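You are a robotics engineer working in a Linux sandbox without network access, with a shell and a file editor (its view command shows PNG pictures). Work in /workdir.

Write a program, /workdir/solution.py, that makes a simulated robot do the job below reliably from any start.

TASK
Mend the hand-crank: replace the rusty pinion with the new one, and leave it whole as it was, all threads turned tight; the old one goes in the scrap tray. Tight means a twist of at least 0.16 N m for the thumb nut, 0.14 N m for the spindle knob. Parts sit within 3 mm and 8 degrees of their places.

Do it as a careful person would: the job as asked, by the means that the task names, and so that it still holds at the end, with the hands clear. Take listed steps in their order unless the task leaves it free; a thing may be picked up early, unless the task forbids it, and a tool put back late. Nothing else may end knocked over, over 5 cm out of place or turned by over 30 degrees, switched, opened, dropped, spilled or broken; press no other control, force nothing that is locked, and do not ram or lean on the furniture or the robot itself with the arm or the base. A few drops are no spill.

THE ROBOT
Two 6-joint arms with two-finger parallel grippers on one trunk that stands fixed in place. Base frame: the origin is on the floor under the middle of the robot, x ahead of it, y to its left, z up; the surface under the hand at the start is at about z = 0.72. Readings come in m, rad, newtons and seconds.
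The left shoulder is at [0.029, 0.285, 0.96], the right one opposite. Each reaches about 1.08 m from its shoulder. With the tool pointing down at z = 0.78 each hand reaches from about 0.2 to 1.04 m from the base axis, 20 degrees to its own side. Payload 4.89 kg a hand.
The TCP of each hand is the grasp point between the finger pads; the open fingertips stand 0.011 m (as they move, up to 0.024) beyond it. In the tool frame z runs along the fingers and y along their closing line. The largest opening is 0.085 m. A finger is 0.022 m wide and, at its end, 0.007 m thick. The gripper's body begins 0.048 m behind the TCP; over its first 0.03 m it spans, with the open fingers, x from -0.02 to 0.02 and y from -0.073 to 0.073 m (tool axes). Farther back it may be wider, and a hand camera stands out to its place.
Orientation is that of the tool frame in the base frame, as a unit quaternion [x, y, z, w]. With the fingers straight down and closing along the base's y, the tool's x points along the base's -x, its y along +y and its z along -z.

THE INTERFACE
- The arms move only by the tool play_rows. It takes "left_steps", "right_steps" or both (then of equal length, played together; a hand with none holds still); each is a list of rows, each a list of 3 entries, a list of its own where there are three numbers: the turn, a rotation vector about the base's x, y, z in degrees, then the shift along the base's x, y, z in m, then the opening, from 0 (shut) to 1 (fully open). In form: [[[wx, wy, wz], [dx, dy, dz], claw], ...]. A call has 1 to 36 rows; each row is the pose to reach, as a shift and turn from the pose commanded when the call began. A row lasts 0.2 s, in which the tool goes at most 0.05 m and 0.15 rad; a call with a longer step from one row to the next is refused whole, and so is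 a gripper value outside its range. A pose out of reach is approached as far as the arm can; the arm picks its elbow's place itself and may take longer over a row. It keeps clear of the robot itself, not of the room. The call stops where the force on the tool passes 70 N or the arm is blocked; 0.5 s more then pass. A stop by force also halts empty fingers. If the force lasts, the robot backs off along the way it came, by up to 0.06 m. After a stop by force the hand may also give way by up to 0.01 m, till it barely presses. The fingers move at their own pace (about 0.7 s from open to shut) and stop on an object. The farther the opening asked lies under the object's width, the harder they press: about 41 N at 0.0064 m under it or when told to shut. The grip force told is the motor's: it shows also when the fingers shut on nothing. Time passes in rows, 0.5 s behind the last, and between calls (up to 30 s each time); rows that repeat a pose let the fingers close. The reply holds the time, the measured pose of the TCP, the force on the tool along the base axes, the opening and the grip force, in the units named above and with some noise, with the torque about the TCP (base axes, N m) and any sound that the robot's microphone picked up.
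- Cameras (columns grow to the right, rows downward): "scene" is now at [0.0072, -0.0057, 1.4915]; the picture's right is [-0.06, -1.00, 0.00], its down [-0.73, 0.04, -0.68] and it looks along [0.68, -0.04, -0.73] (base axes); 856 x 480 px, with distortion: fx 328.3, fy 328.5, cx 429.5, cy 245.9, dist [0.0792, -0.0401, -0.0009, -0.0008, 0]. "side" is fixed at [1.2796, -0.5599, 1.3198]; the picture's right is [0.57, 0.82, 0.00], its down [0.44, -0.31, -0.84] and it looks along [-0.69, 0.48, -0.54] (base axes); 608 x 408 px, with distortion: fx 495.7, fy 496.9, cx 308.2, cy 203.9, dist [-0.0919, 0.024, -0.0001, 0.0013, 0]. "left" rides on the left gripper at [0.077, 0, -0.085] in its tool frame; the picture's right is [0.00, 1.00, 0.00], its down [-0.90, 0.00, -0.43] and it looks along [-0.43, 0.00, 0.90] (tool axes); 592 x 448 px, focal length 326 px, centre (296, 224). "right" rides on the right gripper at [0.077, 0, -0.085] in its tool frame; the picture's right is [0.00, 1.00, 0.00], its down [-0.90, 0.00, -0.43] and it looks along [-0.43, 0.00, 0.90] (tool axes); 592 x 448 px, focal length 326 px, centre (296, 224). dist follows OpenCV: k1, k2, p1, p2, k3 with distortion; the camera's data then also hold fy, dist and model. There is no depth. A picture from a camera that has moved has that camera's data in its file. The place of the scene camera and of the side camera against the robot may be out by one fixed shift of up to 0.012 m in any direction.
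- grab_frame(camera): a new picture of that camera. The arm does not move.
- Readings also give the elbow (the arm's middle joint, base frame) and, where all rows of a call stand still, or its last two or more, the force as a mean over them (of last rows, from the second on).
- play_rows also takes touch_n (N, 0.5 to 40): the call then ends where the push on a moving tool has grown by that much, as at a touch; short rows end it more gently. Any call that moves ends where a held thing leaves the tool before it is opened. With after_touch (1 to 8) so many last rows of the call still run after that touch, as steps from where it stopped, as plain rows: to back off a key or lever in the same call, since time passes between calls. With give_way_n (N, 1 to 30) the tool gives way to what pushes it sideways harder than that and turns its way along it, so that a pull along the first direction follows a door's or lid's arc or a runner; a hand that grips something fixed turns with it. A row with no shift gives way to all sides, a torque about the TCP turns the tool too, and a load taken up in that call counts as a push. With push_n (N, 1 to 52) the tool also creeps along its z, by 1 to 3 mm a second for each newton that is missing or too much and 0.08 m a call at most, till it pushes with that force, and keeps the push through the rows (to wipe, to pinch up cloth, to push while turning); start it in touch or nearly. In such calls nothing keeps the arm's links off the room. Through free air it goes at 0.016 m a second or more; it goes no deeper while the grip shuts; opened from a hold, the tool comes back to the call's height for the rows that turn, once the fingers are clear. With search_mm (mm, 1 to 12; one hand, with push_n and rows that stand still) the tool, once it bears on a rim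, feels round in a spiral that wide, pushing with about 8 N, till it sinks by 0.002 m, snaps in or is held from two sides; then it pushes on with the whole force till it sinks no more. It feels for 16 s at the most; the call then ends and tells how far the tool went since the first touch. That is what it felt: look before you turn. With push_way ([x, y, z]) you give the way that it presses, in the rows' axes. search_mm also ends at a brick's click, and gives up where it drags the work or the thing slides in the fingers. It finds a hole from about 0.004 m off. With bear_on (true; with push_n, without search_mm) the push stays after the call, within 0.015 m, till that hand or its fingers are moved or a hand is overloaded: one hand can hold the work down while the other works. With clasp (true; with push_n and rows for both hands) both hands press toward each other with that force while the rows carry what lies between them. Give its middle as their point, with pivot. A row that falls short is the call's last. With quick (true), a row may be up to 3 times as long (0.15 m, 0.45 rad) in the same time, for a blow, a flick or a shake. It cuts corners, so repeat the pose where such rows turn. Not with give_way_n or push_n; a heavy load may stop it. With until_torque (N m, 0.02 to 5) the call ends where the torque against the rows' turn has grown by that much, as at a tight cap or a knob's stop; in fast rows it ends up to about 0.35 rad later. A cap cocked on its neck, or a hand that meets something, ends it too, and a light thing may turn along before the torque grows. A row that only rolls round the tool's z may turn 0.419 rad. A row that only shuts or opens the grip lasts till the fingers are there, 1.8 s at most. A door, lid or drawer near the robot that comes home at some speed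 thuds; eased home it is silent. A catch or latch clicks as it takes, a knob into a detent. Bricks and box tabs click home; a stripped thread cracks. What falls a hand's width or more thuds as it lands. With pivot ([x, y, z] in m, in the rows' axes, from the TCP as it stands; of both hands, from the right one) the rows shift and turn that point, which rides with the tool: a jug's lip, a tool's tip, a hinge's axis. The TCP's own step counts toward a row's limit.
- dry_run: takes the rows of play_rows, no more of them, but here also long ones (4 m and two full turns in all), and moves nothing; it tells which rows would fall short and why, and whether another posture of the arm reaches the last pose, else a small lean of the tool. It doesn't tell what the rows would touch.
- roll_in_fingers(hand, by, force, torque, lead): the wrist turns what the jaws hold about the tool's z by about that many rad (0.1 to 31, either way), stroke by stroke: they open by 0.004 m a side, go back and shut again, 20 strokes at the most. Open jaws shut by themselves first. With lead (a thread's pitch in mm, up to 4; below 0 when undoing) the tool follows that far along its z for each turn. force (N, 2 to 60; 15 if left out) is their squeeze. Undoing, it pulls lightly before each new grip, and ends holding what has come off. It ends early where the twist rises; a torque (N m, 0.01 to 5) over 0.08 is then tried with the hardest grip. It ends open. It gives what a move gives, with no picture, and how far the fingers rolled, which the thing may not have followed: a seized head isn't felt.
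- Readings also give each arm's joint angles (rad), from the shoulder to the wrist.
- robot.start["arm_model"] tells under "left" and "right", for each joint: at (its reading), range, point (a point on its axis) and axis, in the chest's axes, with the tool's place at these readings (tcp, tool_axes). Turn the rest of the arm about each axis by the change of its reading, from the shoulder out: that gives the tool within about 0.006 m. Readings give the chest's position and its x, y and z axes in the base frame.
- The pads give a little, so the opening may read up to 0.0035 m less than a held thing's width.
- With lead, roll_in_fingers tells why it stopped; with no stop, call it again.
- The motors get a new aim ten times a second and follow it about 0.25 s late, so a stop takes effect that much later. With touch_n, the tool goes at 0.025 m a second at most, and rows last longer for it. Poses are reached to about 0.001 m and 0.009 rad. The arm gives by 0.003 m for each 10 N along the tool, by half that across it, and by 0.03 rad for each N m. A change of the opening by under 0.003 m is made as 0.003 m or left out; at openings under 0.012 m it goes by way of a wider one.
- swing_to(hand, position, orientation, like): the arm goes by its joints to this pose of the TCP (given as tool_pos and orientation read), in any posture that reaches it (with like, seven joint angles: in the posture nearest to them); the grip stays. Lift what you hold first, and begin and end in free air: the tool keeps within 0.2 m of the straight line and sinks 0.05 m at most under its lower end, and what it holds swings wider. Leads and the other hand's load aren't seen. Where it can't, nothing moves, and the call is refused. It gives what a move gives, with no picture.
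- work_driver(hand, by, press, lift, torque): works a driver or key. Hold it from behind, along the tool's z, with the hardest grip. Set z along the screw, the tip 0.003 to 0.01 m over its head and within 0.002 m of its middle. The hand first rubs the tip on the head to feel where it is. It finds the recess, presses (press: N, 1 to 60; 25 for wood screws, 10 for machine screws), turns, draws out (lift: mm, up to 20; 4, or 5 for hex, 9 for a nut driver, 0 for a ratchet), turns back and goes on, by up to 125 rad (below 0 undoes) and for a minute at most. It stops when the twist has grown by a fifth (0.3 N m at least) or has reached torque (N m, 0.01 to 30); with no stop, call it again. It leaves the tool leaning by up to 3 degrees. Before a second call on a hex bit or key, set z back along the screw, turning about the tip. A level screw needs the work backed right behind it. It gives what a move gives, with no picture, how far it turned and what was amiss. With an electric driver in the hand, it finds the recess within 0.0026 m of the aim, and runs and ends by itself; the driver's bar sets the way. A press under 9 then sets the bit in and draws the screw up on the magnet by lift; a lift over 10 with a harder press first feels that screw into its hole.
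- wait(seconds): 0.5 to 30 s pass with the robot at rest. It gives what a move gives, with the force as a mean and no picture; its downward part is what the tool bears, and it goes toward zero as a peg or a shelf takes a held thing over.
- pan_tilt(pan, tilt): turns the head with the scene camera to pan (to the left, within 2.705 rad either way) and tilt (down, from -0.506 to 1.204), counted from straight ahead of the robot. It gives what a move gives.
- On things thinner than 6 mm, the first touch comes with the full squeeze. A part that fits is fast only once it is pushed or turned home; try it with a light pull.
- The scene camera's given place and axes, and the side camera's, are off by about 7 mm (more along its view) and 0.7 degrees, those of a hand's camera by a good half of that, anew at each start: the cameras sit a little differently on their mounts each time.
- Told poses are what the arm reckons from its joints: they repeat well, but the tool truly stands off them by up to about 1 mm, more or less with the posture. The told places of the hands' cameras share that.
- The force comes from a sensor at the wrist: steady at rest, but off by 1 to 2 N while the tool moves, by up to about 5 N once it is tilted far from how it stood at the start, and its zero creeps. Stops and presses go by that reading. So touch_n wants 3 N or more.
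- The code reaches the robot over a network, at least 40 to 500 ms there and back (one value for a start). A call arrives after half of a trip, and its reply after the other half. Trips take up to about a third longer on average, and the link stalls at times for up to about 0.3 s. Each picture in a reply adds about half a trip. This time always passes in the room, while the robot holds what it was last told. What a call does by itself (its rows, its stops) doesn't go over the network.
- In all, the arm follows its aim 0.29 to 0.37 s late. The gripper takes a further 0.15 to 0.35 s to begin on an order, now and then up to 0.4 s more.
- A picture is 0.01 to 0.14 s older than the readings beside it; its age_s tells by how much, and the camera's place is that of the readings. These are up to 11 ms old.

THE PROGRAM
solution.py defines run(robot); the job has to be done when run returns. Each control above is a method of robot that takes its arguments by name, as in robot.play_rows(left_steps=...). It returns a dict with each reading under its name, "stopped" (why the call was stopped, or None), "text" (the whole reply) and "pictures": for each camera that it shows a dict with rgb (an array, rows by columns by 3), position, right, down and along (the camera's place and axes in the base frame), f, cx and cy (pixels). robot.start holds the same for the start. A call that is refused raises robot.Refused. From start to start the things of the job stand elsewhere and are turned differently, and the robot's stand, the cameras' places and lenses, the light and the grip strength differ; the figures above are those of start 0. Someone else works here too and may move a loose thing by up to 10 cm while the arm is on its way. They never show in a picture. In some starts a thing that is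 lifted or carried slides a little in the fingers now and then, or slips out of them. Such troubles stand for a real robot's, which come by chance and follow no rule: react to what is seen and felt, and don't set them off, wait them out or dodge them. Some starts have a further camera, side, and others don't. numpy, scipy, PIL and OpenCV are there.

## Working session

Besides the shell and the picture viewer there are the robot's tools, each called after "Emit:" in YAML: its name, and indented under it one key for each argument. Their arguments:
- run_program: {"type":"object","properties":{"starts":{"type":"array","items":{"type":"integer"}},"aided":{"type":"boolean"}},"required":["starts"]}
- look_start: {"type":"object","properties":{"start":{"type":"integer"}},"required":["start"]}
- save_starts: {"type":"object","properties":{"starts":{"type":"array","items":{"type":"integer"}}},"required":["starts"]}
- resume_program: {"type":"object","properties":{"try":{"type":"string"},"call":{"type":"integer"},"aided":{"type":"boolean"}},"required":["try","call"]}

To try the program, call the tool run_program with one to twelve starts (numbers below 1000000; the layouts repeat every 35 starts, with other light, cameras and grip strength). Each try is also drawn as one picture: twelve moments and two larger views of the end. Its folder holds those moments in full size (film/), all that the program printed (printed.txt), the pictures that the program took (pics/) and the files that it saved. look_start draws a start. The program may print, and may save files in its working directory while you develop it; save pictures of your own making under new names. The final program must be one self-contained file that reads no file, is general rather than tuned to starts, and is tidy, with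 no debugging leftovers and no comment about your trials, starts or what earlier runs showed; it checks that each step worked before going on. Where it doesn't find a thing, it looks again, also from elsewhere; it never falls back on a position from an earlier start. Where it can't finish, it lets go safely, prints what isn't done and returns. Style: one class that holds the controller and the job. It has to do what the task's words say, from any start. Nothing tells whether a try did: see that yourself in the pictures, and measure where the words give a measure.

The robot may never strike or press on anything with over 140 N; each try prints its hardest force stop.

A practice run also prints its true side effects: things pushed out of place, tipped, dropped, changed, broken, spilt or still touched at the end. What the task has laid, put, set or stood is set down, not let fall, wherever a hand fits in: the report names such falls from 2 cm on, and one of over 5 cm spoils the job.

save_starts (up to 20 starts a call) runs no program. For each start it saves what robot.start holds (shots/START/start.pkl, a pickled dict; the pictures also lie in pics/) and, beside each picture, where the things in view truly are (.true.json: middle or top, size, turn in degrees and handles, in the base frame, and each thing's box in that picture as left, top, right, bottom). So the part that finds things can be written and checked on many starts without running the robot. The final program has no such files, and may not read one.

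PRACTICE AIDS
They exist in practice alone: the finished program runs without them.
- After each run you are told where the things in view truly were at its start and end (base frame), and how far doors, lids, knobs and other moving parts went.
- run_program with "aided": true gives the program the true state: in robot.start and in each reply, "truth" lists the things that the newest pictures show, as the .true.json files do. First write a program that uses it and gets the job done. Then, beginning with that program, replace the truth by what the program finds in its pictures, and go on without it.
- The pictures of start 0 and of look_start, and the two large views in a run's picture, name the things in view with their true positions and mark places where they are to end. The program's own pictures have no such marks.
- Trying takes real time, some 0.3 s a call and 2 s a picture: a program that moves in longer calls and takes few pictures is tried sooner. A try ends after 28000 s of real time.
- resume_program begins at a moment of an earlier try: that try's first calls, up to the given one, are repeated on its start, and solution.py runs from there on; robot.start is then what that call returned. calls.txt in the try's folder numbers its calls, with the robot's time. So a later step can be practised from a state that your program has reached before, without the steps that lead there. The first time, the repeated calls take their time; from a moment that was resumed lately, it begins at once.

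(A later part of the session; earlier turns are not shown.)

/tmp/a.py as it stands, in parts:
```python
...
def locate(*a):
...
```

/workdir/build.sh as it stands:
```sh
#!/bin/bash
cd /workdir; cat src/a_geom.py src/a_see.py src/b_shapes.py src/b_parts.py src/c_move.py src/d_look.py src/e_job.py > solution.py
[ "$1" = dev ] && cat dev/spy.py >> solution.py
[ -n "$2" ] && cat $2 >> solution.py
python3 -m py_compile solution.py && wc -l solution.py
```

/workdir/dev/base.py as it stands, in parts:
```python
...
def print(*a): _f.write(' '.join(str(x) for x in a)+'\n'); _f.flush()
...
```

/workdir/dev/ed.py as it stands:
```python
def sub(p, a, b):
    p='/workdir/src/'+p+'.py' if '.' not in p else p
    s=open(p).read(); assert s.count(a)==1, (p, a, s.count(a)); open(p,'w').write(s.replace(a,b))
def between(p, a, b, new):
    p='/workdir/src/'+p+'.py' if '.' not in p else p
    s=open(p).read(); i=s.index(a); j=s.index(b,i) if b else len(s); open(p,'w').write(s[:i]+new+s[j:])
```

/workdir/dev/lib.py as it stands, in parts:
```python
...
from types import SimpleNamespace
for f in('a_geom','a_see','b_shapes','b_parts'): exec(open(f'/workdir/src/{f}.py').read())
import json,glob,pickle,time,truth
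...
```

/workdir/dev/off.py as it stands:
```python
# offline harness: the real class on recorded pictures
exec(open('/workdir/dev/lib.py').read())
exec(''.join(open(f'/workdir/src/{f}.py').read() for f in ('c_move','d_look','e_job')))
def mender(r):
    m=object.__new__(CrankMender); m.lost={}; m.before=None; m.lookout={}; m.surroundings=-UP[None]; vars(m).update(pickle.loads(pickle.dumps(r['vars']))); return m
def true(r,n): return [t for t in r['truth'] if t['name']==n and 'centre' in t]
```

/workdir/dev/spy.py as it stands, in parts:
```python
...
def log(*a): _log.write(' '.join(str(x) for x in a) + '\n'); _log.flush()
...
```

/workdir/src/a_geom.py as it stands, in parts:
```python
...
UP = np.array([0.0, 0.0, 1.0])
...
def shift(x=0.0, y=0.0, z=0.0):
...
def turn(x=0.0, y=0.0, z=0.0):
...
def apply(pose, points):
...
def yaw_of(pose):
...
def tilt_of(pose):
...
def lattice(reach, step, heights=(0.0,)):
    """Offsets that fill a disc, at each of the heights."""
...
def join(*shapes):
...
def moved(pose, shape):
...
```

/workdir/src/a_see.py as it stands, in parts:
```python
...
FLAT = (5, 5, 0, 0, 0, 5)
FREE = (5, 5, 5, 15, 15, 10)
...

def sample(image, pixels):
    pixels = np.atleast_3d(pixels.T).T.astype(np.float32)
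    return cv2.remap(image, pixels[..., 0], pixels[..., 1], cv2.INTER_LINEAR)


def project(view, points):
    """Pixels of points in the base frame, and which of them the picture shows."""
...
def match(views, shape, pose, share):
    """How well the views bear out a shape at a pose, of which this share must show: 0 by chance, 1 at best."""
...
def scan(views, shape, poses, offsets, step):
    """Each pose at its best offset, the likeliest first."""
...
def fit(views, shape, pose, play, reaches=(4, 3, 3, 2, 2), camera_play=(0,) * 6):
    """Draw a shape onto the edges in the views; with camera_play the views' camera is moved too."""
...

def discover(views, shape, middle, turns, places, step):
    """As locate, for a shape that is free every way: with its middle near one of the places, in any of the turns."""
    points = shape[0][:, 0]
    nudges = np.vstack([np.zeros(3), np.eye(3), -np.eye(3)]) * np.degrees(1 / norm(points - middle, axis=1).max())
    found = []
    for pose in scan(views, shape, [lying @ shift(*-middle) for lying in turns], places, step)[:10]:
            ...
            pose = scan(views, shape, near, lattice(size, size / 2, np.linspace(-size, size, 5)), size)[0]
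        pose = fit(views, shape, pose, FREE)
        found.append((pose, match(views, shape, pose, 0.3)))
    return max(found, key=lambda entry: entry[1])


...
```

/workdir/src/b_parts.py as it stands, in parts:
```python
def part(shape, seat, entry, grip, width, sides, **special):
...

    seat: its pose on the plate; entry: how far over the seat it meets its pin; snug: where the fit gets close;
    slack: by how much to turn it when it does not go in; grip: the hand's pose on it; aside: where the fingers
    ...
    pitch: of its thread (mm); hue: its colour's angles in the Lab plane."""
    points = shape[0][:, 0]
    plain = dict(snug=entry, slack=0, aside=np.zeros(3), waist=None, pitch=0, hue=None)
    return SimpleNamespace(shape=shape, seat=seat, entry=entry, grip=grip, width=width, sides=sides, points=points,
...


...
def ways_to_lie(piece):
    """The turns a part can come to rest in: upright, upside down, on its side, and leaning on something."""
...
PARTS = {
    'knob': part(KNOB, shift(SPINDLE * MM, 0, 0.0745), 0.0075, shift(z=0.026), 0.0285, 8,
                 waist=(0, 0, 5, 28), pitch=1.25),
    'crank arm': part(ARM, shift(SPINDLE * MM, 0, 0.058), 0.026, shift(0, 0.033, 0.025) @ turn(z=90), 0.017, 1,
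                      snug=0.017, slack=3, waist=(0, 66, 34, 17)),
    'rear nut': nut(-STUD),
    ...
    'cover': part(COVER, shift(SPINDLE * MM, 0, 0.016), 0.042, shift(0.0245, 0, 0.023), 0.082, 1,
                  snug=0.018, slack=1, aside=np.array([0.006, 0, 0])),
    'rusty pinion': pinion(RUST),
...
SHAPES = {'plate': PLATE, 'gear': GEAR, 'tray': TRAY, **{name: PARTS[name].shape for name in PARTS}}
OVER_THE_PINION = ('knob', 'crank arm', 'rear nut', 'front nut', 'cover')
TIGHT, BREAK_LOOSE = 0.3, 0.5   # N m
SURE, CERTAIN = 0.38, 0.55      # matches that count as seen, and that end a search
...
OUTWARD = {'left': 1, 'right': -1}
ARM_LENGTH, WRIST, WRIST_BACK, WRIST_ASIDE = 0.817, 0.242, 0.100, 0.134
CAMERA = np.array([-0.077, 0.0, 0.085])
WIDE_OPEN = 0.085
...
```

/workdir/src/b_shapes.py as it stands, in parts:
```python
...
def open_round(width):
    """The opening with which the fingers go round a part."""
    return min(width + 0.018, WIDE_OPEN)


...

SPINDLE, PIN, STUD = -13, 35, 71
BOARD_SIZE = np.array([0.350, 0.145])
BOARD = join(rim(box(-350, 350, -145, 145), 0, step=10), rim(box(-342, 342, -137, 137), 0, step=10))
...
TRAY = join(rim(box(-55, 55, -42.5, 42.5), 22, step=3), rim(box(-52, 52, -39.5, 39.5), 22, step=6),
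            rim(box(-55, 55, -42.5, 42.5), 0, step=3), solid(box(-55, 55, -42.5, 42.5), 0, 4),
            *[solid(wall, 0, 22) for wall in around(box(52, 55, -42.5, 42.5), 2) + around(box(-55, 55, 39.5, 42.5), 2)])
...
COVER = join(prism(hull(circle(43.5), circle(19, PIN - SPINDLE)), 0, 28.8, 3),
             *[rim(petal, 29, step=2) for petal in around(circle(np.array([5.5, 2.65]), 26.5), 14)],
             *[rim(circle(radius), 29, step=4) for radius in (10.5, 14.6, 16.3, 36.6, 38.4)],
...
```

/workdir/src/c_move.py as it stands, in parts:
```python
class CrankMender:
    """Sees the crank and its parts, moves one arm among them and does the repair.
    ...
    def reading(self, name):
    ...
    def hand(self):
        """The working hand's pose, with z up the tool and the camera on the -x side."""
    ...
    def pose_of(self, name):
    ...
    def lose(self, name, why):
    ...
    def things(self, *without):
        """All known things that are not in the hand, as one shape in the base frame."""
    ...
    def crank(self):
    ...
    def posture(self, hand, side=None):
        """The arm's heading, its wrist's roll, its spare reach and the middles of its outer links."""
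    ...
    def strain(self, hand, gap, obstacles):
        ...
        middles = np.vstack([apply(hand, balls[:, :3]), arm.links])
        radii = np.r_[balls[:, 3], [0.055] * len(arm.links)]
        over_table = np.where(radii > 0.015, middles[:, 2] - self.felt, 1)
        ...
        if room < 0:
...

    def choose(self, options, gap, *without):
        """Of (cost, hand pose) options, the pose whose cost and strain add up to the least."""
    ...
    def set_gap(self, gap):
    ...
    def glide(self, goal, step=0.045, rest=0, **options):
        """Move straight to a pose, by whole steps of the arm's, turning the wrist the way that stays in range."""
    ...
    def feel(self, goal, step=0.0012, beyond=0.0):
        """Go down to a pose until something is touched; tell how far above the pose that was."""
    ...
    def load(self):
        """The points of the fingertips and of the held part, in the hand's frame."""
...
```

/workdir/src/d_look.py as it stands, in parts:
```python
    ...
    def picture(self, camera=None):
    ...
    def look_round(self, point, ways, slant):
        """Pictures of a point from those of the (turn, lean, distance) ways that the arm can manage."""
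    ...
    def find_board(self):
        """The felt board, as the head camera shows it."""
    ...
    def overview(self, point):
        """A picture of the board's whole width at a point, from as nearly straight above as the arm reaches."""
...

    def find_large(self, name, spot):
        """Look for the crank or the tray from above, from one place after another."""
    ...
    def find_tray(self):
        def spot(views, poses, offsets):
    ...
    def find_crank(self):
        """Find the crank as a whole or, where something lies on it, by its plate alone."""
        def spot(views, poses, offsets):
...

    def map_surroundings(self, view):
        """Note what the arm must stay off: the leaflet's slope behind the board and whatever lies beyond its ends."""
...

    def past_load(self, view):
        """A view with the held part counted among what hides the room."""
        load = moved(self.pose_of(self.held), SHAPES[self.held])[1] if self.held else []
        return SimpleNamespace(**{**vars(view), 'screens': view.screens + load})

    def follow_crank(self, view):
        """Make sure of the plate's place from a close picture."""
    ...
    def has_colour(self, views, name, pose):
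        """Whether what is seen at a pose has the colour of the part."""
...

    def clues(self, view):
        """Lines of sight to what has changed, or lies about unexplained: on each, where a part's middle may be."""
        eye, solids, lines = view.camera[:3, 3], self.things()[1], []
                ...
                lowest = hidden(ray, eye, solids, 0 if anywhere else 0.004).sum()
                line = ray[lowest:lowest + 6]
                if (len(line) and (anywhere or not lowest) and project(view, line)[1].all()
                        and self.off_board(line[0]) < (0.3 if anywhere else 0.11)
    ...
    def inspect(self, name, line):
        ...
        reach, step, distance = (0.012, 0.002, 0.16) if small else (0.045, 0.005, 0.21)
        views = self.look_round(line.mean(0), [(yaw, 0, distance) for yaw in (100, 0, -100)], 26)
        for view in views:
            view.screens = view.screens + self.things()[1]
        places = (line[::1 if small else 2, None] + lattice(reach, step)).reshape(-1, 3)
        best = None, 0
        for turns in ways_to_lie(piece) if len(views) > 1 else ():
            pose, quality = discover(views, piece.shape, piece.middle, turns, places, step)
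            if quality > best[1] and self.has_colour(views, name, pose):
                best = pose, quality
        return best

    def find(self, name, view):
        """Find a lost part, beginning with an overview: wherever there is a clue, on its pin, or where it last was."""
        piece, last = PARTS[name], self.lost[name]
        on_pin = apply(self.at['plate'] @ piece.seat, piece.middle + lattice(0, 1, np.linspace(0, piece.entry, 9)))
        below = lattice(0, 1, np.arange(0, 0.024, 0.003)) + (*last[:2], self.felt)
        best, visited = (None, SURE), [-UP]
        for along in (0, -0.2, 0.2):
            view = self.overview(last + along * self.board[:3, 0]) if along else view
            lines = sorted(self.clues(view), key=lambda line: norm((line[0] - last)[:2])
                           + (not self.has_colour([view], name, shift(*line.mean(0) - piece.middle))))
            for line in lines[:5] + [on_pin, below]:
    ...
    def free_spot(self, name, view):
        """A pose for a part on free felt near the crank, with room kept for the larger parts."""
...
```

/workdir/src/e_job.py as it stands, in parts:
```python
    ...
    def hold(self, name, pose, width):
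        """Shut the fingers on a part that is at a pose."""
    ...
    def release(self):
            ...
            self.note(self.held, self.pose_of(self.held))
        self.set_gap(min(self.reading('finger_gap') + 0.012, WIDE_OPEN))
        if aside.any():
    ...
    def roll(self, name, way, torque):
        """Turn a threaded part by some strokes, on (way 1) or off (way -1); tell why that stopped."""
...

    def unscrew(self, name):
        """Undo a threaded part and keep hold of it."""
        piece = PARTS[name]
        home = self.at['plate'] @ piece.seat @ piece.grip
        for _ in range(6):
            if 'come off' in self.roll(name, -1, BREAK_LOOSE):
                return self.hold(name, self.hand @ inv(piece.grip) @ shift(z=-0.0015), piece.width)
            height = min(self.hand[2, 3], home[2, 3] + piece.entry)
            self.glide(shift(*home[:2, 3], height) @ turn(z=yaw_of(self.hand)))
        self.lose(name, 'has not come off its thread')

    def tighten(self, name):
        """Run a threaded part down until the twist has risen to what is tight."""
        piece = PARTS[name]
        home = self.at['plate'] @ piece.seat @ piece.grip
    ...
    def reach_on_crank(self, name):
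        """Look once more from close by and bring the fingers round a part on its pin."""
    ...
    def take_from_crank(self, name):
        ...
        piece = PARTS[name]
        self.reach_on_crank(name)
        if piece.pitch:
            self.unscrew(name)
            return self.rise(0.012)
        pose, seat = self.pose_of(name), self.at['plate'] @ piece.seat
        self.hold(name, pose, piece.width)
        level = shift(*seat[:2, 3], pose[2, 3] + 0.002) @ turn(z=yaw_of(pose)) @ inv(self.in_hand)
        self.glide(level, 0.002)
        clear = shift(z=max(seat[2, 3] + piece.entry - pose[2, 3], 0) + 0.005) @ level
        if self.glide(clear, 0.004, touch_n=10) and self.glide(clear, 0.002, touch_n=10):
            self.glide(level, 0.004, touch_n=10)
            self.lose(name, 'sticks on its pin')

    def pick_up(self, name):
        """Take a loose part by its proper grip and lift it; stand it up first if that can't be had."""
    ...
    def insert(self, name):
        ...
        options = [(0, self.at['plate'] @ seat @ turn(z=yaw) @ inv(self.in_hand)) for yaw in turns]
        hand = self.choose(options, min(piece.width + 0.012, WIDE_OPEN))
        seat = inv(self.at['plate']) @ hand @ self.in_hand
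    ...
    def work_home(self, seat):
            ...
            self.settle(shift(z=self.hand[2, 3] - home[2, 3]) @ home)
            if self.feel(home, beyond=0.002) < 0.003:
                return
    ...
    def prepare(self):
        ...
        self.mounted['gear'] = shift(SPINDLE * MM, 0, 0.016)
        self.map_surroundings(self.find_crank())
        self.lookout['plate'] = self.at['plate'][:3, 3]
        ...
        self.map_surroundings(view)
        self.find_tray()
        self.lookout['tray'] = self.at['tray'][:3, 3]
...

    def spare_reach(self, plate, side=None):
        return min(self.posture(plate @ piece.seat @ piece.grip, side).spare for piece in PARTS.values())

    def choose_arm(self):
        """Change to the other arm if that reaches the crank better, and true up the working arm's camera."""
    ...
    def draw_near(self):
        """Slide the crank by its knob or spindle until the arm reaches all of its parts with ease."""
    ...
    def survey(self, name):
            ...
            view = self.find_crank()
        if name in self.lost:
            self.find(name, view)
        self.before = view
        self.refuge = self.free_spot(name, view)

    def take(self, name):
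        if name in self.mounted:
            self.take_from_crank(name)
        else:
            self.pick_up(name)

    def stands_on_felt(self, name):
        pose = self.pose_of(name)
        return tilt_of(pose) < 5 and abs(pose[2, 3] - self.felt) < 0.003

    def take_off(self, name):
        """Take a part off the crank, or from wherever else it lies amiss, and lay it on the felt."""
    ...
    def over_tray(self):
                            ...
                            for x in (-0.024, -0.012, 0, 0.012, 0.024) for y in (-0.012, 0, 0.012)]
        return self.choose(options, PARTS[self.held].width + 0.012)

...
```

View /workdir/m0.png

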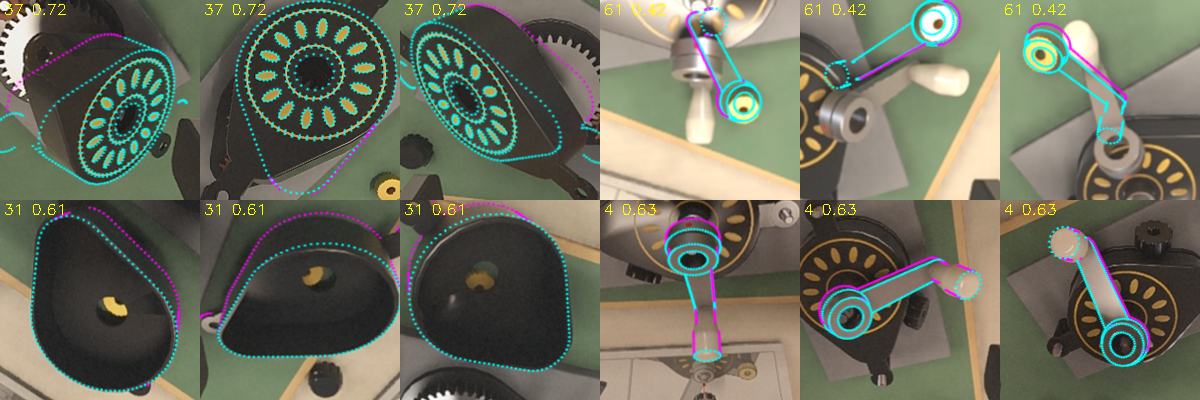

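```bash
cd /workdir && python3 - <<'EOF'
exec(open('dev/ed.py').read())
between('d_look',"    def find_large(self, name, spot):","    def map_surroundings",'''    def spot(self, name, view):
        """Where on the board an overview has the tray or the crank's plate, and its match."""
        offsets = lattice(BOARD_SIZE[0], 0.01)
        offsets = offsets[np.abs(offsets[:, 1]) < BOARD_SIZE[1]] @ self.board[:3, :3].T
        either_way = name == 'plate' and 'cover' in self.mounted
        poses = [shift(*self.board[:3, 3]) @ turn(z=yaw_of(self.at.get(name, self.board)) + yaw)
                 for yaw in range(-90, 270 if either_way else 90, 10)]
        view = behind(view, self.things('plate', 'tray', *self.mounted))
        return locate([view], self.crank() if name == 'plate' else TRAY, poses, offsets, 0.01, FLAT)

    def find_large(self, name):
        """Look for the tray or the crank's plate from one place after another; tell the view that shows it best."""
        best = SURE, None, None, None
        for along in (0, 0.15, -0.15, 0.3, -0.3):
            point = self.lookout.get(name, self.board[:3, 3]) + along * self.board[:3, 0]
            view = self.overview(point)
            pose, quality = self.spot(name, view)
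            if quality > best[0]:
                best = quality, pose, point, view
            if quality > CERTAIN:
                break
        if best[1] is None:
            raise RuntimeError(f'the {name} is nowhere to be seen')
        _, self.at[name], self.lookout[name], view = best
        return view

''')
between('d_look',"    def past_load(self, view):","    def follow_crank",'''    def past_load(self, view):
        return behind(view, moved(self.pose_of(self.held), SHAPES[self.held])) if self.held else view

''')
sub('a_see',"def sample(image, pixels):",'''def behind(view, shape):
    """A view with a shape, given in the base frame, counted among what hides the room."""
    return SimpleNamespace(**{**vars(view), 'screens': view.screens + shape[1]})


def sample(image, pixels):''')
between('d_look',"        views = self.look_round(line.mean(0)","    def find(self",'''        views = self.look_round(line.mean(0), [(yaw, 0, distance) for yaw in (100, 0, -100)], 26)
        views = [behind(view, self.things()) for view in views]
        places = (line[::1 if small else 2, None] + lattice(reach, step)).reshape(-1, 3)
        best = None, 0
        for turns in ways_to_lie(piece) if len(views) > 1 else ():
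            pose, quality = discover(views, piece.shape, piece.middle, turns, places, step)
            if quality > best[1] + 0.03 and self.has_colour(views, name, pose):
                best = pose, quality
            if best[1] > 0.72 and not small:
                break
        return best

''')
sub('a_see','''        pose = fit(views, shape, pose, FREE)
        found.append((pose, match(views, shape, pose, 0.3)))
    return''','''        spun = [pose @ turn(z=360 * i / PETALS) for i in range(PETALS)]
        pose = fit(views, shape, scan(views, shape, spun, np.zeros((1, 3)), step / 2)[0], FREE)
        found.append((pose, match(views, shape, pose, 0.3)))
    return''')
import re
for f in ('d_look','e_job'):
    s=open(f'src/{f}.py').read().replace("self.find_crank()","self.find_large('plate')").replace("self.find_tray()","self.find_large('tray')"); open(f'src/{f}.py','w').write(s)
EOF
sleep 240; cat /tmp/small.txt
```

```text
0 pinion t0 e0.6 0:.64 175:.09 90:.19 0:.64 6s | 2 knob t0 e0.9 3:.41 171:.33 114:.36 3:.42 3s
BAD 3 nut t180 e2.5 0:.80 179:.71 73:.49 4:.80 3s | 6 pinion t0 e1.7 0:.58 174:.15 83:.17 0:.57 6s
7 pinion t0 e0.7 0:.63 163:.08 89:.15 0:.63 7s | 8 knob t0 e0.7 1:.43 165:.34 111:.25 0:.44 3s
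9 nut t0 e0.7 0:.87 178:.55 77:.46 0:.87 3s | 14 pinion t110 e0.8 2:.22 166:.10 110:.59 16:.23 6s
15 pinion t0 e1.0 0:.47 171:.08 87:.17 0:.47 6s | 16 pinion t0 e1.1 0:.66 174:.09 105:.19 0:.66 6s
17 knob t0 e1.1 2:.43 178:.38 65:.38 3:.42 3s | 18 nut t0 e0.6 0:.87 178:.59 75:.48 0:.88 2s
21 pinion t0 e1.1 0:.66 175:.15 110:.19 0:.67 6s | 22 pinion t95 e1.3 11:.09 172:.06 95:.51 31:.15 6s
23 pinion t0 e0.4 0:.68 174:.08 82:.16 0:.67 6s | 24 nut t90 e1.0 10:.32 172:.33 91:.60 30:.38 2s
25 nut t0 e0.6 0:.87 178:.58 91:.48 0:.87 2s | 26 knob t0 e0.7 0:.40 174:.31 76:.31 3:.42 2s
27 knob t90 e0.9 11:.29 161:.32 89:.56 22:.32 3s | 28 nut t0 e0.7 0:.88 178:.58 70:.50 0:.88 2s
32 pinion t0 e1.4 0:.66 172:.10 105:.18 0:.66 6s | 33 knob t0 e1.3 1:.54 173:.41 66:.43 1:.54 2s
34 nut t0 e0.6 0:.87 179:.58 74:.46 0:.88 2s | 38 pinion t0 e1.1 0:.61 171:.09 93:.17 0:.61 6s
39 pinion t0 e1.2 0:.48 173:.13 97:.20 0:.48 6s | 40 pinion t0 e1.1 0:.65 175:.08 105:.20 0:.66 6s
41 knob t0 e1.1 3:.36 171:.29 114:.31 3:.36 3s | 42 nut t0 e0.8 0:.82 177:.52 68:.46 0:.82 2s
46 pinion t110 e0.9 7:.11 176:.11 108:.58 64:.26 6s | 47 pinion t110 e1.6 7:.21 163:.08 110:.41 13:.19 6s
48 pinion t0 e2.0 0:.67 175:.08 81:.20 0:.67 6s | 49 knob t0 e0.6 2:.45 179:.37 87:.32 2:.46 3s
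50 nut t0 e1.2 0:.91 179:.60 82:.54 0:.91 2s | 53 pinion t0 e1.6 0:.60 169:.10 113:.22 0:.60 6s
54 pinion t110 e2.2 0:.09 168:.07 110:.51 40:.15 6s | 55 pinion t0 e0.7 0:.67 171:.12 97:.17 0:.67 6s
56 knob t0 e0.2 1:.65 172:.55 64:.59 1:.65 2s | 57 knob t0 e0.2 1:.67 156:.59 68:.56 2:.68 3s
58 knob t90 e0.9 11:.32 177:.35 88:.53 36:.35 3s | 59 knob t0 e0.6 1:.66 161:.58 67:.52 1:.66 3s
60 nut t0 e0.4 0:.92 179:.60 88:.52 0:.92 2s | 62 pinion t109 e0.4 16:.15 173:.10 108:.57 58:.24 6s
63 pinion t0 e0.6 0:.68 167:.10 106:.19 0:.68 6s | 64 knob t0 e0.3 0:.39 178:.33 108:.29 3:.42 3s
65 nut t0 e0.5 1:.84 178:.55 78:.49 1:.85 2s | 68 pinion t0 e1.0 0:.68 173:.09 101:.19 0:.68 6s
69 knob t0 e0.4 1:.44 179:.36 119:.33 1:.44 3s | 70 nut t0 e0.7 0:.90 179:.57 81:.48 0:.90 2s
73 pinion t28 e1.2 22:.35 174:.12 85:.16 27:.62 6s | 
```

```bash
cd /workdir && python3 - <<'EOF'
exec(open('dev/ed.py').read())
sub('a_see',"def discover(views, shape, middle, turns, places, step):","def discover(views, shape, middle, turns, places, step, likeness=1):")
sub('a_see','''    """As locate, for a shape that is free every way: with its middle near one of the places, in any of the turns."""''','''    """As locate, for a shape that is free every way: with its middle near one of the places, in any of the turns.

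    likeness is how often it looks much the same in a full turn about its axis."""''')
sub('a_see',"360 * i / PETALS) for i in range(PETALS)]","360 * i / likeness) for i in range(likeness)]")
sub('d_look',"turns, places, step)\n","turns, places, step, 1 if small else PETALS)\n")
sub('b_shapes',"SPINDLE, PIN, STUD = -13, 35, 71\n","SPINDLE, PIN, STUD, PETALS = -13, 35, 71, 14\n")
sub('b_shapes',"26.5), 14)]","26.5), PETALS)]")
EOF
python3 dev/showset.py data/set21.pkl 2 8 17 26 41 64 56 27
```

```text
(no output)
```

View /workdir/m0.png

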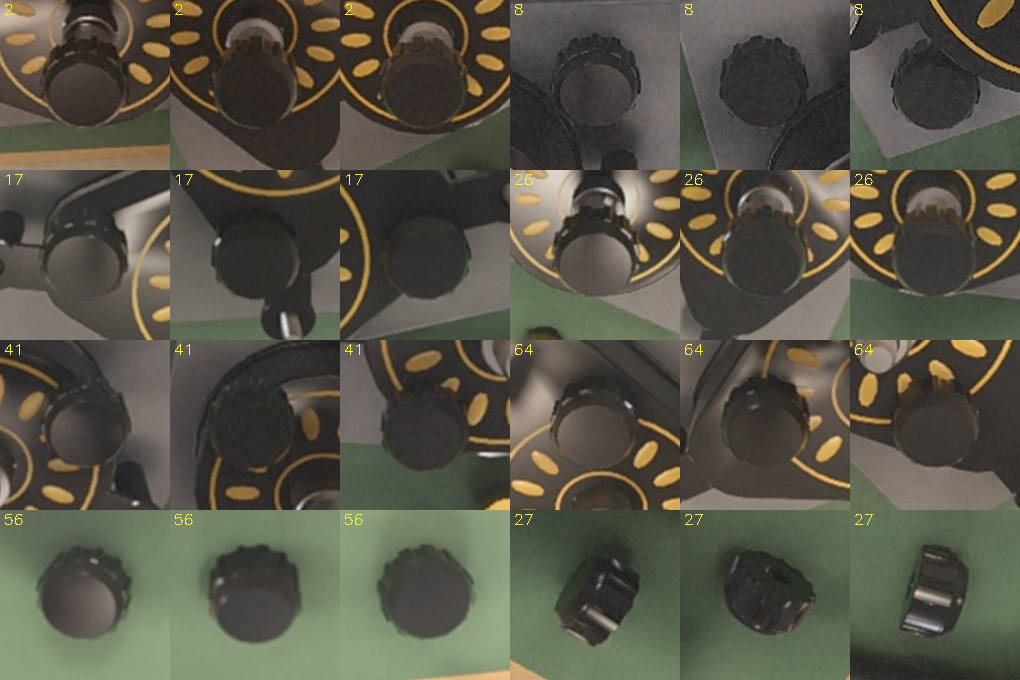

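```bash
cd /workdir && python3 - <<'EOF'
exec(open('dev/ed.py').read())
sub('b_shapes',"return min(width + 0.018, WIDE_OPEN)","return min(width + 0.012, WIDE_OPEN)")
sub('e_job',"self.set_gap(min(self.reading('finger_gap') + 0.012, WIDE_OPEN))","self.set_gap(open_round(self.reading('finger_gap')))")
sub('e_job',"self.choose(options, min(piece.width + 0.012, WIDE_OPEN))","self.choose(options, open_round(piece.width))")
sub('e_job',"self.choose(options, PARTS[self.held].width + 0.012)","self.choose(options, open_round(PARTS[self.held].width))")
between('e_job',"    def unscrew(self, name):","    def tighten",'''    def unscrew(self, name):
        """Undo a threaded part and keep hold of it."""
        piece = PARTS[name]
        top = apply(self.at['plate'] @ piece.seat @ piece.grip, piece.entry * UP)
        for _ in range(6):
            nearly_off = self.hand[2, 3] > top[2] - 0.002
            if 'come off' in self.roll(name, -1, BREAK_LOOSE):
                return self.hold(name, self.hand @ inv(piece.grip) @ shift(z=-0.0015), piece.width)
            self.glide(shift(*top[:2], min(self.hand[2, 3], top[2])) @ turn(z=yaw_of(self.hand)))
            if nearly_off:
                return self.hold(name, self.hand @ inv(piece.grip), piece.width)
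        self.lose(name, 'has not come off its thread')

''')
between('e_job',"        self.reach_on_crank(name)\n        if piece.pitch:","    def pick_up",'''        self.reach_on_crank(name)
        pose, seat = self.pose_of(name), self.at['plate'] @ piece.seat
        if piece.pitch:
            self.unscrew(name)
        else:
            self.hold(name, pose, piece.width)
            self.glide(shift(*seat[:2, 3], pose[2, 3] + 0.002) @ turn(z=yaw_of(pose)) @ inv(self.in_hand), 0.002)
        level = self.hand
        clear = shift(z=max(seat[2, 3] + piece.entry - self.pose_of(name)[2, 3], 0) + 0.005) @ level
        if self.glide(clear, 0.004, touch_n=10) and self.glide(clear, 0.002, touch_n=10):
            self.glide(level, 0.004, touch_n=10)
            self.lose(name, 'sticks on its pin')

''')
between('e_job',"    def spare_reach(self, plate, side=None):","    def choose_arm",'''    def leeway(self, plate, side=None):
        """The least reach or room that an arm has to spare at any part of the crank."""
        arms = [self.posture(plate @ piece.seat @ piece.grip, side) for piece in PARTS.values()]
        room = KDTree(self.surroundings).query([arm.links for arm in arms])[0].min() - LINK_RADIUS
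        return min(room + 0.01, *(arm.spare for arm in arms))

''')
s=open('src/e_job.py').read().replace('spare_reach','leeway'); open('src/e_job.py','w').write(s)
sub('c_move',"[0.055] * len(arm.links)","[LINK_RADIUS] * len(arm.links)")
sub('b_parts',"ARM_LENGTH, WRIST, WRIST_BACK, WRIST_ASIDE = 0.817, 0.242, 0.100, 0.134","ARM_LENGTH, WRIST, WRIST_BACK, WRIST_ASIDE, LINK_RADIUS = 0.817, 0.242, 0.100, 0.134, 0.055")
EOF
sleep 420; cat /tmp/neg.txt | head -3
```

```text
(no output)
```

```bash
cd /workdir && cat > /tmp/a.py <<'EOF'
import re,glob
for f in sorted(glob.glob('data/r21/*/log.txt')):
    out=[]
    for l in open(f):
        if 'ERR' in l: out.append('\n  '+l.split('ERR')[1].strip())
        if 'feel<work_home' in l and 'stopped' in l:
            z=float(re.search(r'\((\S+) (\S+) (\S+)',l).group(3)); g=re.search(r' g(\S+)/',l).group(1); out.append('%.0f'%(z-766))
        if 'follow_mounted cover' in l: out.append('-> z%.1f'%(float(re.search(r'\((\S+) (\S+) (\S+)',l).group(3))-743))
    if out: print(f.split('/')[2],' '.join(out))
EOF
python3 /tmp/a.py; cat /tmp/neg.txt | wc -l
```

```text
10 
  [-1.    0.82  0.32] 17 17 2 -> z0.5 
  [0.79 0.69 0.28] 16 9 -> z0.5 
  [-0.06 -0.77  0.13] 1 -> z0.7
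13 
  [-0.56  0.52 -0.41] 1 -> z1.0 
  [-0.39  0.06  0.45] 2 1 -> z1.2 
  [-0.56  0.13  0.17] 1 -> z0.9
14 
  [ 0.32 -0.96  0.2 ] 16 16 5 -> z-0.2 
  [-0.68  0.83  0.11] 16 15 15 15 14 16 16 16 15 13 13 15 15 
  [-0.23 -0.79  0.09] 18 17 17 16 16 17 17 16 16 16 1 -> z0.0 
  [-0.65 -0.65 -0.16] 16 0 -> z0.0
16 
  [-0.41 -0.18 -0.38] 15 -> z0.4 
  [-0.44 -0.64 -0.49] 14 15 15 15 16 16 16 16 15 10 7 6 8 8 8 8 10 6 6 7 7 8 7 8 6 -> z0.2 
  [0.76 0.64 0.4 ] 17 18 7 8 8 8 8 8 11 9 9 11 12 14 12 8 7 8 8 6 5 4 2 -> z0.1
19 
  [-0.51  0.3   0.27] -0 -> z0.1 
  [ 0.54 -0.22 -0.06] 16 16 14 -> z0.1 
  [-0.02  0.44  0.28] 7 6 9 11 12 6 -> z0.3
2 
  [ 0.75  0.77 -0.37] 15 -> z0.4 
  [ 0.21 -0.81  0.34] 16 -> z0.3 
  [ 0.49 -0.59 -0.39] 4 -> z0.2
5 
  [-0.32 -0.98 -0.18] 1 -> z0.1 
  [-0.4   0.84 -0.07] 16 1 -> z0.2 
  [-0.75 -0.13  0.45] 14 -> z0.3
7 
  [-0.71 -0.11  0.54] 0 -> z0.7 
  [-0.16  0.19 -0.12] 0 -> z0.7 
  [ 0.5  -0.45  0.45] 17 2 -> z0.9
8 
  [1.   0.55 0.1 ] 2 1 -> z0.0 
  [-0.38 -0.2  -0.52] 16 16 15 1 -> z0.2 
  [ 0.32 -0.   -0.22] 10 -> z0.1
9 
  [ 0.25 -0.16 -0.04] 1 -> z1.0 
  [-0.27 -0.5  -0.38] 16 -> z1.0 
  [ 0.03 -0.04  0.21] 1 -> z0.9
0
```

```bash
cd /workdir && python3 - <<'EOF'
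exec(open('dev/ed.py').read())
between('e_job',"        view = self.find_large('plate')\n        if self.leeway","    def take(self",'''        if name in self.lost:
            view = self.overview(self.lookout['plate'])
            plate, quality = self.spot('plate', view)
            if quality > SURE:
                self.at['plate'] = plate
            self.find(name, view)
        view = self.find_large('plate')
        if self.leeway(self.at['plate']) < 0.015:
            self.choose_arm()
            if self.leeway(self.at['plate']) < 0.015:
                self.draw_near()
            view = self.find_large('plate')
        self.before = view
        self.refuge = self.free_spot(name, view)

''')
sub('e_job',"if self.feel(home, beyond=0.002) < 0.003:","if self.feel(home, beyond=0.002) < piece.guided:")
sub('b_parts',"plain = dict(snug=entry,","plain = dict(snug=entry, guided=0.003,")
sub('b_parts',"snug=0.018, slack=1,","snug=0.018, guided=0.011, slack=1,")
between('b_parts',"    seat: its pose on the plate;","    points = shape",'''    seat: its pose on the plate; entry, snug, guided: how far over the seat it meets its pin, the fit gets close,
    and it finds its own way; slack: by how much to turn it when it does not go in; grip: the hand's pose on it;
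    aside: where the fingers come down before they slide round it; width: between the fingers; sides: the ways
    round to hold it; waist: middle and width of a round place to take it by when it has fallen over (mm);
    pitch: of its thread (mm); hue: its colour's angles in the Lab plane."""
''')
sub('d_look',"    def clues(self, view):\n        \"\"\"Lines of sight to what has changed, or lies about unexplained: on each, where a part's middle may be.\"\"\"","    def clues(self, view, depth):\n        \"\"\"Lines of sight to what has changed, or lies about unexplained: on each, where a part's middle may be.\"\"\"")
sub('d_look',"line = ray[lowest:lowest + 6]","line = ray[lowest:lowest + round(depth / 0.003)]")
sub('d_look',"project(view, line)[1].all()","project(view, line)[1][0]")
sub('d_look',"        below = lattice(0, 1, np.arange(0, 0.024, 0.003)) + (*last[:2], self.felt)\n","        depth = 0.018 if piece.sides == 8 else 0.066\n        below = lattice(0, 1, np.arange(0, depth, 0.003)) + (*last[:2], self.felt)\n")
sub('d_look',"sorted(self.clues(view), key","sorted(self.clues(view, depth), key")
sub('d_look',"lattice(0, 1, np.linspace(0, piece.entry, 9)))","lattice(0, 1, np.arange(0, 1.7 * piece.entry, 0.0025)))")
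sub('d_look',"shift(*line.mean(0) - piece.middle))))","shift(*line[:6].mean(0) - piece.middle))))")
EOF
sleep 300; cat /tmp/neg.txt | wc -l
```

```text
0
```

```bash
cd /workdir && for i in $(seq 56); do [ -s /tmp/neg.txt ] && break; sleep 10; done; python3 - <<'EOF'
import pickle,collections
o=pickle.load(open('/tmp/out.pkl','rb')); D=collections.defaultdict(list)
for k,q,t,p in o: D[t.split()[1]].append((round(float(q),2),k))
for n,v in D.items(): print(n,len(v),sorted(v)[::-1][:14])
EOF
```

```text
pinion 23 [(0.68, 68), (0.68, 63), (0.68, 23), (0.67, 55), (0.67, 48), (0.67, 21), (0.66, 40), (0.66, 32), (0.66, 16), (0.64, 0), (0.63, 7), (0.62, 73), (0.61, 38), (0.6, 53)]
knob 14 [(0.68, 57), (0.66, 59), (0.65, 56), (0.56, 27), (0.54, 33), (0.53, 58), (0.46, 49), (0.44, 69), (0.44, 8), (0.43, 17), (0.42, 64), (0.42, 26), (0.42, 2), (0.36, 41)]
3 1 [(0.8, 3)]
nut 11 [(0.92, 60), (0.91, 50), (0.9, 70), (0.88, 34), (0.88, 28), (0.88, 18), (0.87, 25), (0.87, 9), (0.85, 65), (0.82, 42), (0.6, 24)]
```

```bash
cd /workdir && cat > dev/t_geo.py <<'EOF'
# geometric feasibility of the looks in every layout
exec(open('/workdir/dev/off.py').read())
for s in range(35):
    d=pickle.load(open(f'shots/{s}/start.pkl','rb')); T=truth.load(s)
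    R=SimpleNamespace(start=d,pan_tilt=lambda **k:d,wait=lambda **k:d,grab_frame=lambda **k:d); m=CrankMender(R); m.find_board()
    G=[]; m.travel=G.append; v=m.picture('scene'); m.picture=lambda:v; m.map_surroundings(v)
    p=T['crank back plate']; m.at['plate']=shift(*p['centre'][:2],.727)@turn(z=p['yaw']); m.mounted={n:PARTS[n].seat for n in (*OVER_THE_PINION,'rusty pinion')}
    def ov(pt):
        try: m.overview(np.array(pt)); return round(tilt_of(G[-1]))
        except RuntimeError: return 'X'
    a=ov(m.board[:3,3]); lee={k:m.leeway(m.at['plate'],k) for k in OUTWARD}
    if lee['right']<min(max(lee.values()),.025): m.side='left'
    b=[ov(T[k]['centre']) if k in T else '-' for k in('crank back plate','scrap tray','new pinion')]
    ways = ((150, 0, 0.23), (75, 0, 0.23), (40, 22, 0.23), (0, 0, 0.3), (-40, 22, 0.23), (-150, 0, 0.23), (-75, 0, 0.23))
    n=len(m.look_round(apply(m.at['plate'],.023*UP),ways,15)); q=T.get('new pinion'); n2=sp='-'
    if q: n2=len(m.look_round(np.array(q['centre']),[(y,0,.16) for y in(100,0,-100)],26)); sp=round(m.posture(shift(*q['centre'][:2],.764)).spare*1000)
    print(s,m.side[0],round(lee[m.side]*1000),a,*b,n,n2,sp,end=' | ' if s%3<2 else '\n')
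EOF
python3 dev/t_geo.py; ./build.sh dev
```

```text
0 r 130 0 0 8 0 7 3 393 | 1 r 180 0 0 - 0 7 3 433 | 2 l 1 6 10 - 0 7 3 145
3 r 105 0 0 - 0 7 3 330 | 4 r 21 14 12 0 30 7 3 -28 | 5 l 27 6 8 - 0 7 3 263
6 r 28 0 2 - 0 7 3 257 | 7 r 107 0 0 - 0 7 3 369 | 8 r 74 0 0 - 0 7 3 277
9 r 55 0 0 - 0 7 3 256 | 10 l 25 16 6 - 0 7 3 198 | 11 r 48 0 0 0 14 7 3 71
12 l 0 8 12 - 0 7 3 132 | 13 r 82 0 0 0 12 7 3 88 | 14 r 138 0 0 - 0 7 3 367
15 l 36 14 4 - 0 7 3 195 | 16 l 59 4 0 12 0 7 3 226 | 17 r 71 0 0 - 0 7 3 346
18 r 114 0 0 - 0 7 3 343 | 19 l 52 0 0 - 0 7 3 215 | 20 r 60 0 0 - 0 7 3 336
21 r 49 0 0 - 0 7 3 358 | 22 r 72 0 0 0 6 7 3 128 | 23 l 4 8 14 - 0 7 3 49
24 r 25 4 2 - 0 7 3 316 | 25 r 51 0 0 - 0 7 3 281 | 26 r 122 0 0 0 6 7 3 75
27 l 12 2 10 - 0 7 3 135 | 28 r 57 0 0 - 0 7 3 331 | 29 r 145 0 0 - 0 7 3 170
30 r 106 0 0 - 0 7 3 343 | 31 r 41 2 0 - 0 7 3 273 | 32 l 68 0 0 10 0 7 3 305
33 r 176 0 0 - 0 7 3 410 | 34 r 81 0 0 - 0 7 3 365 | 1471 solution.py
```

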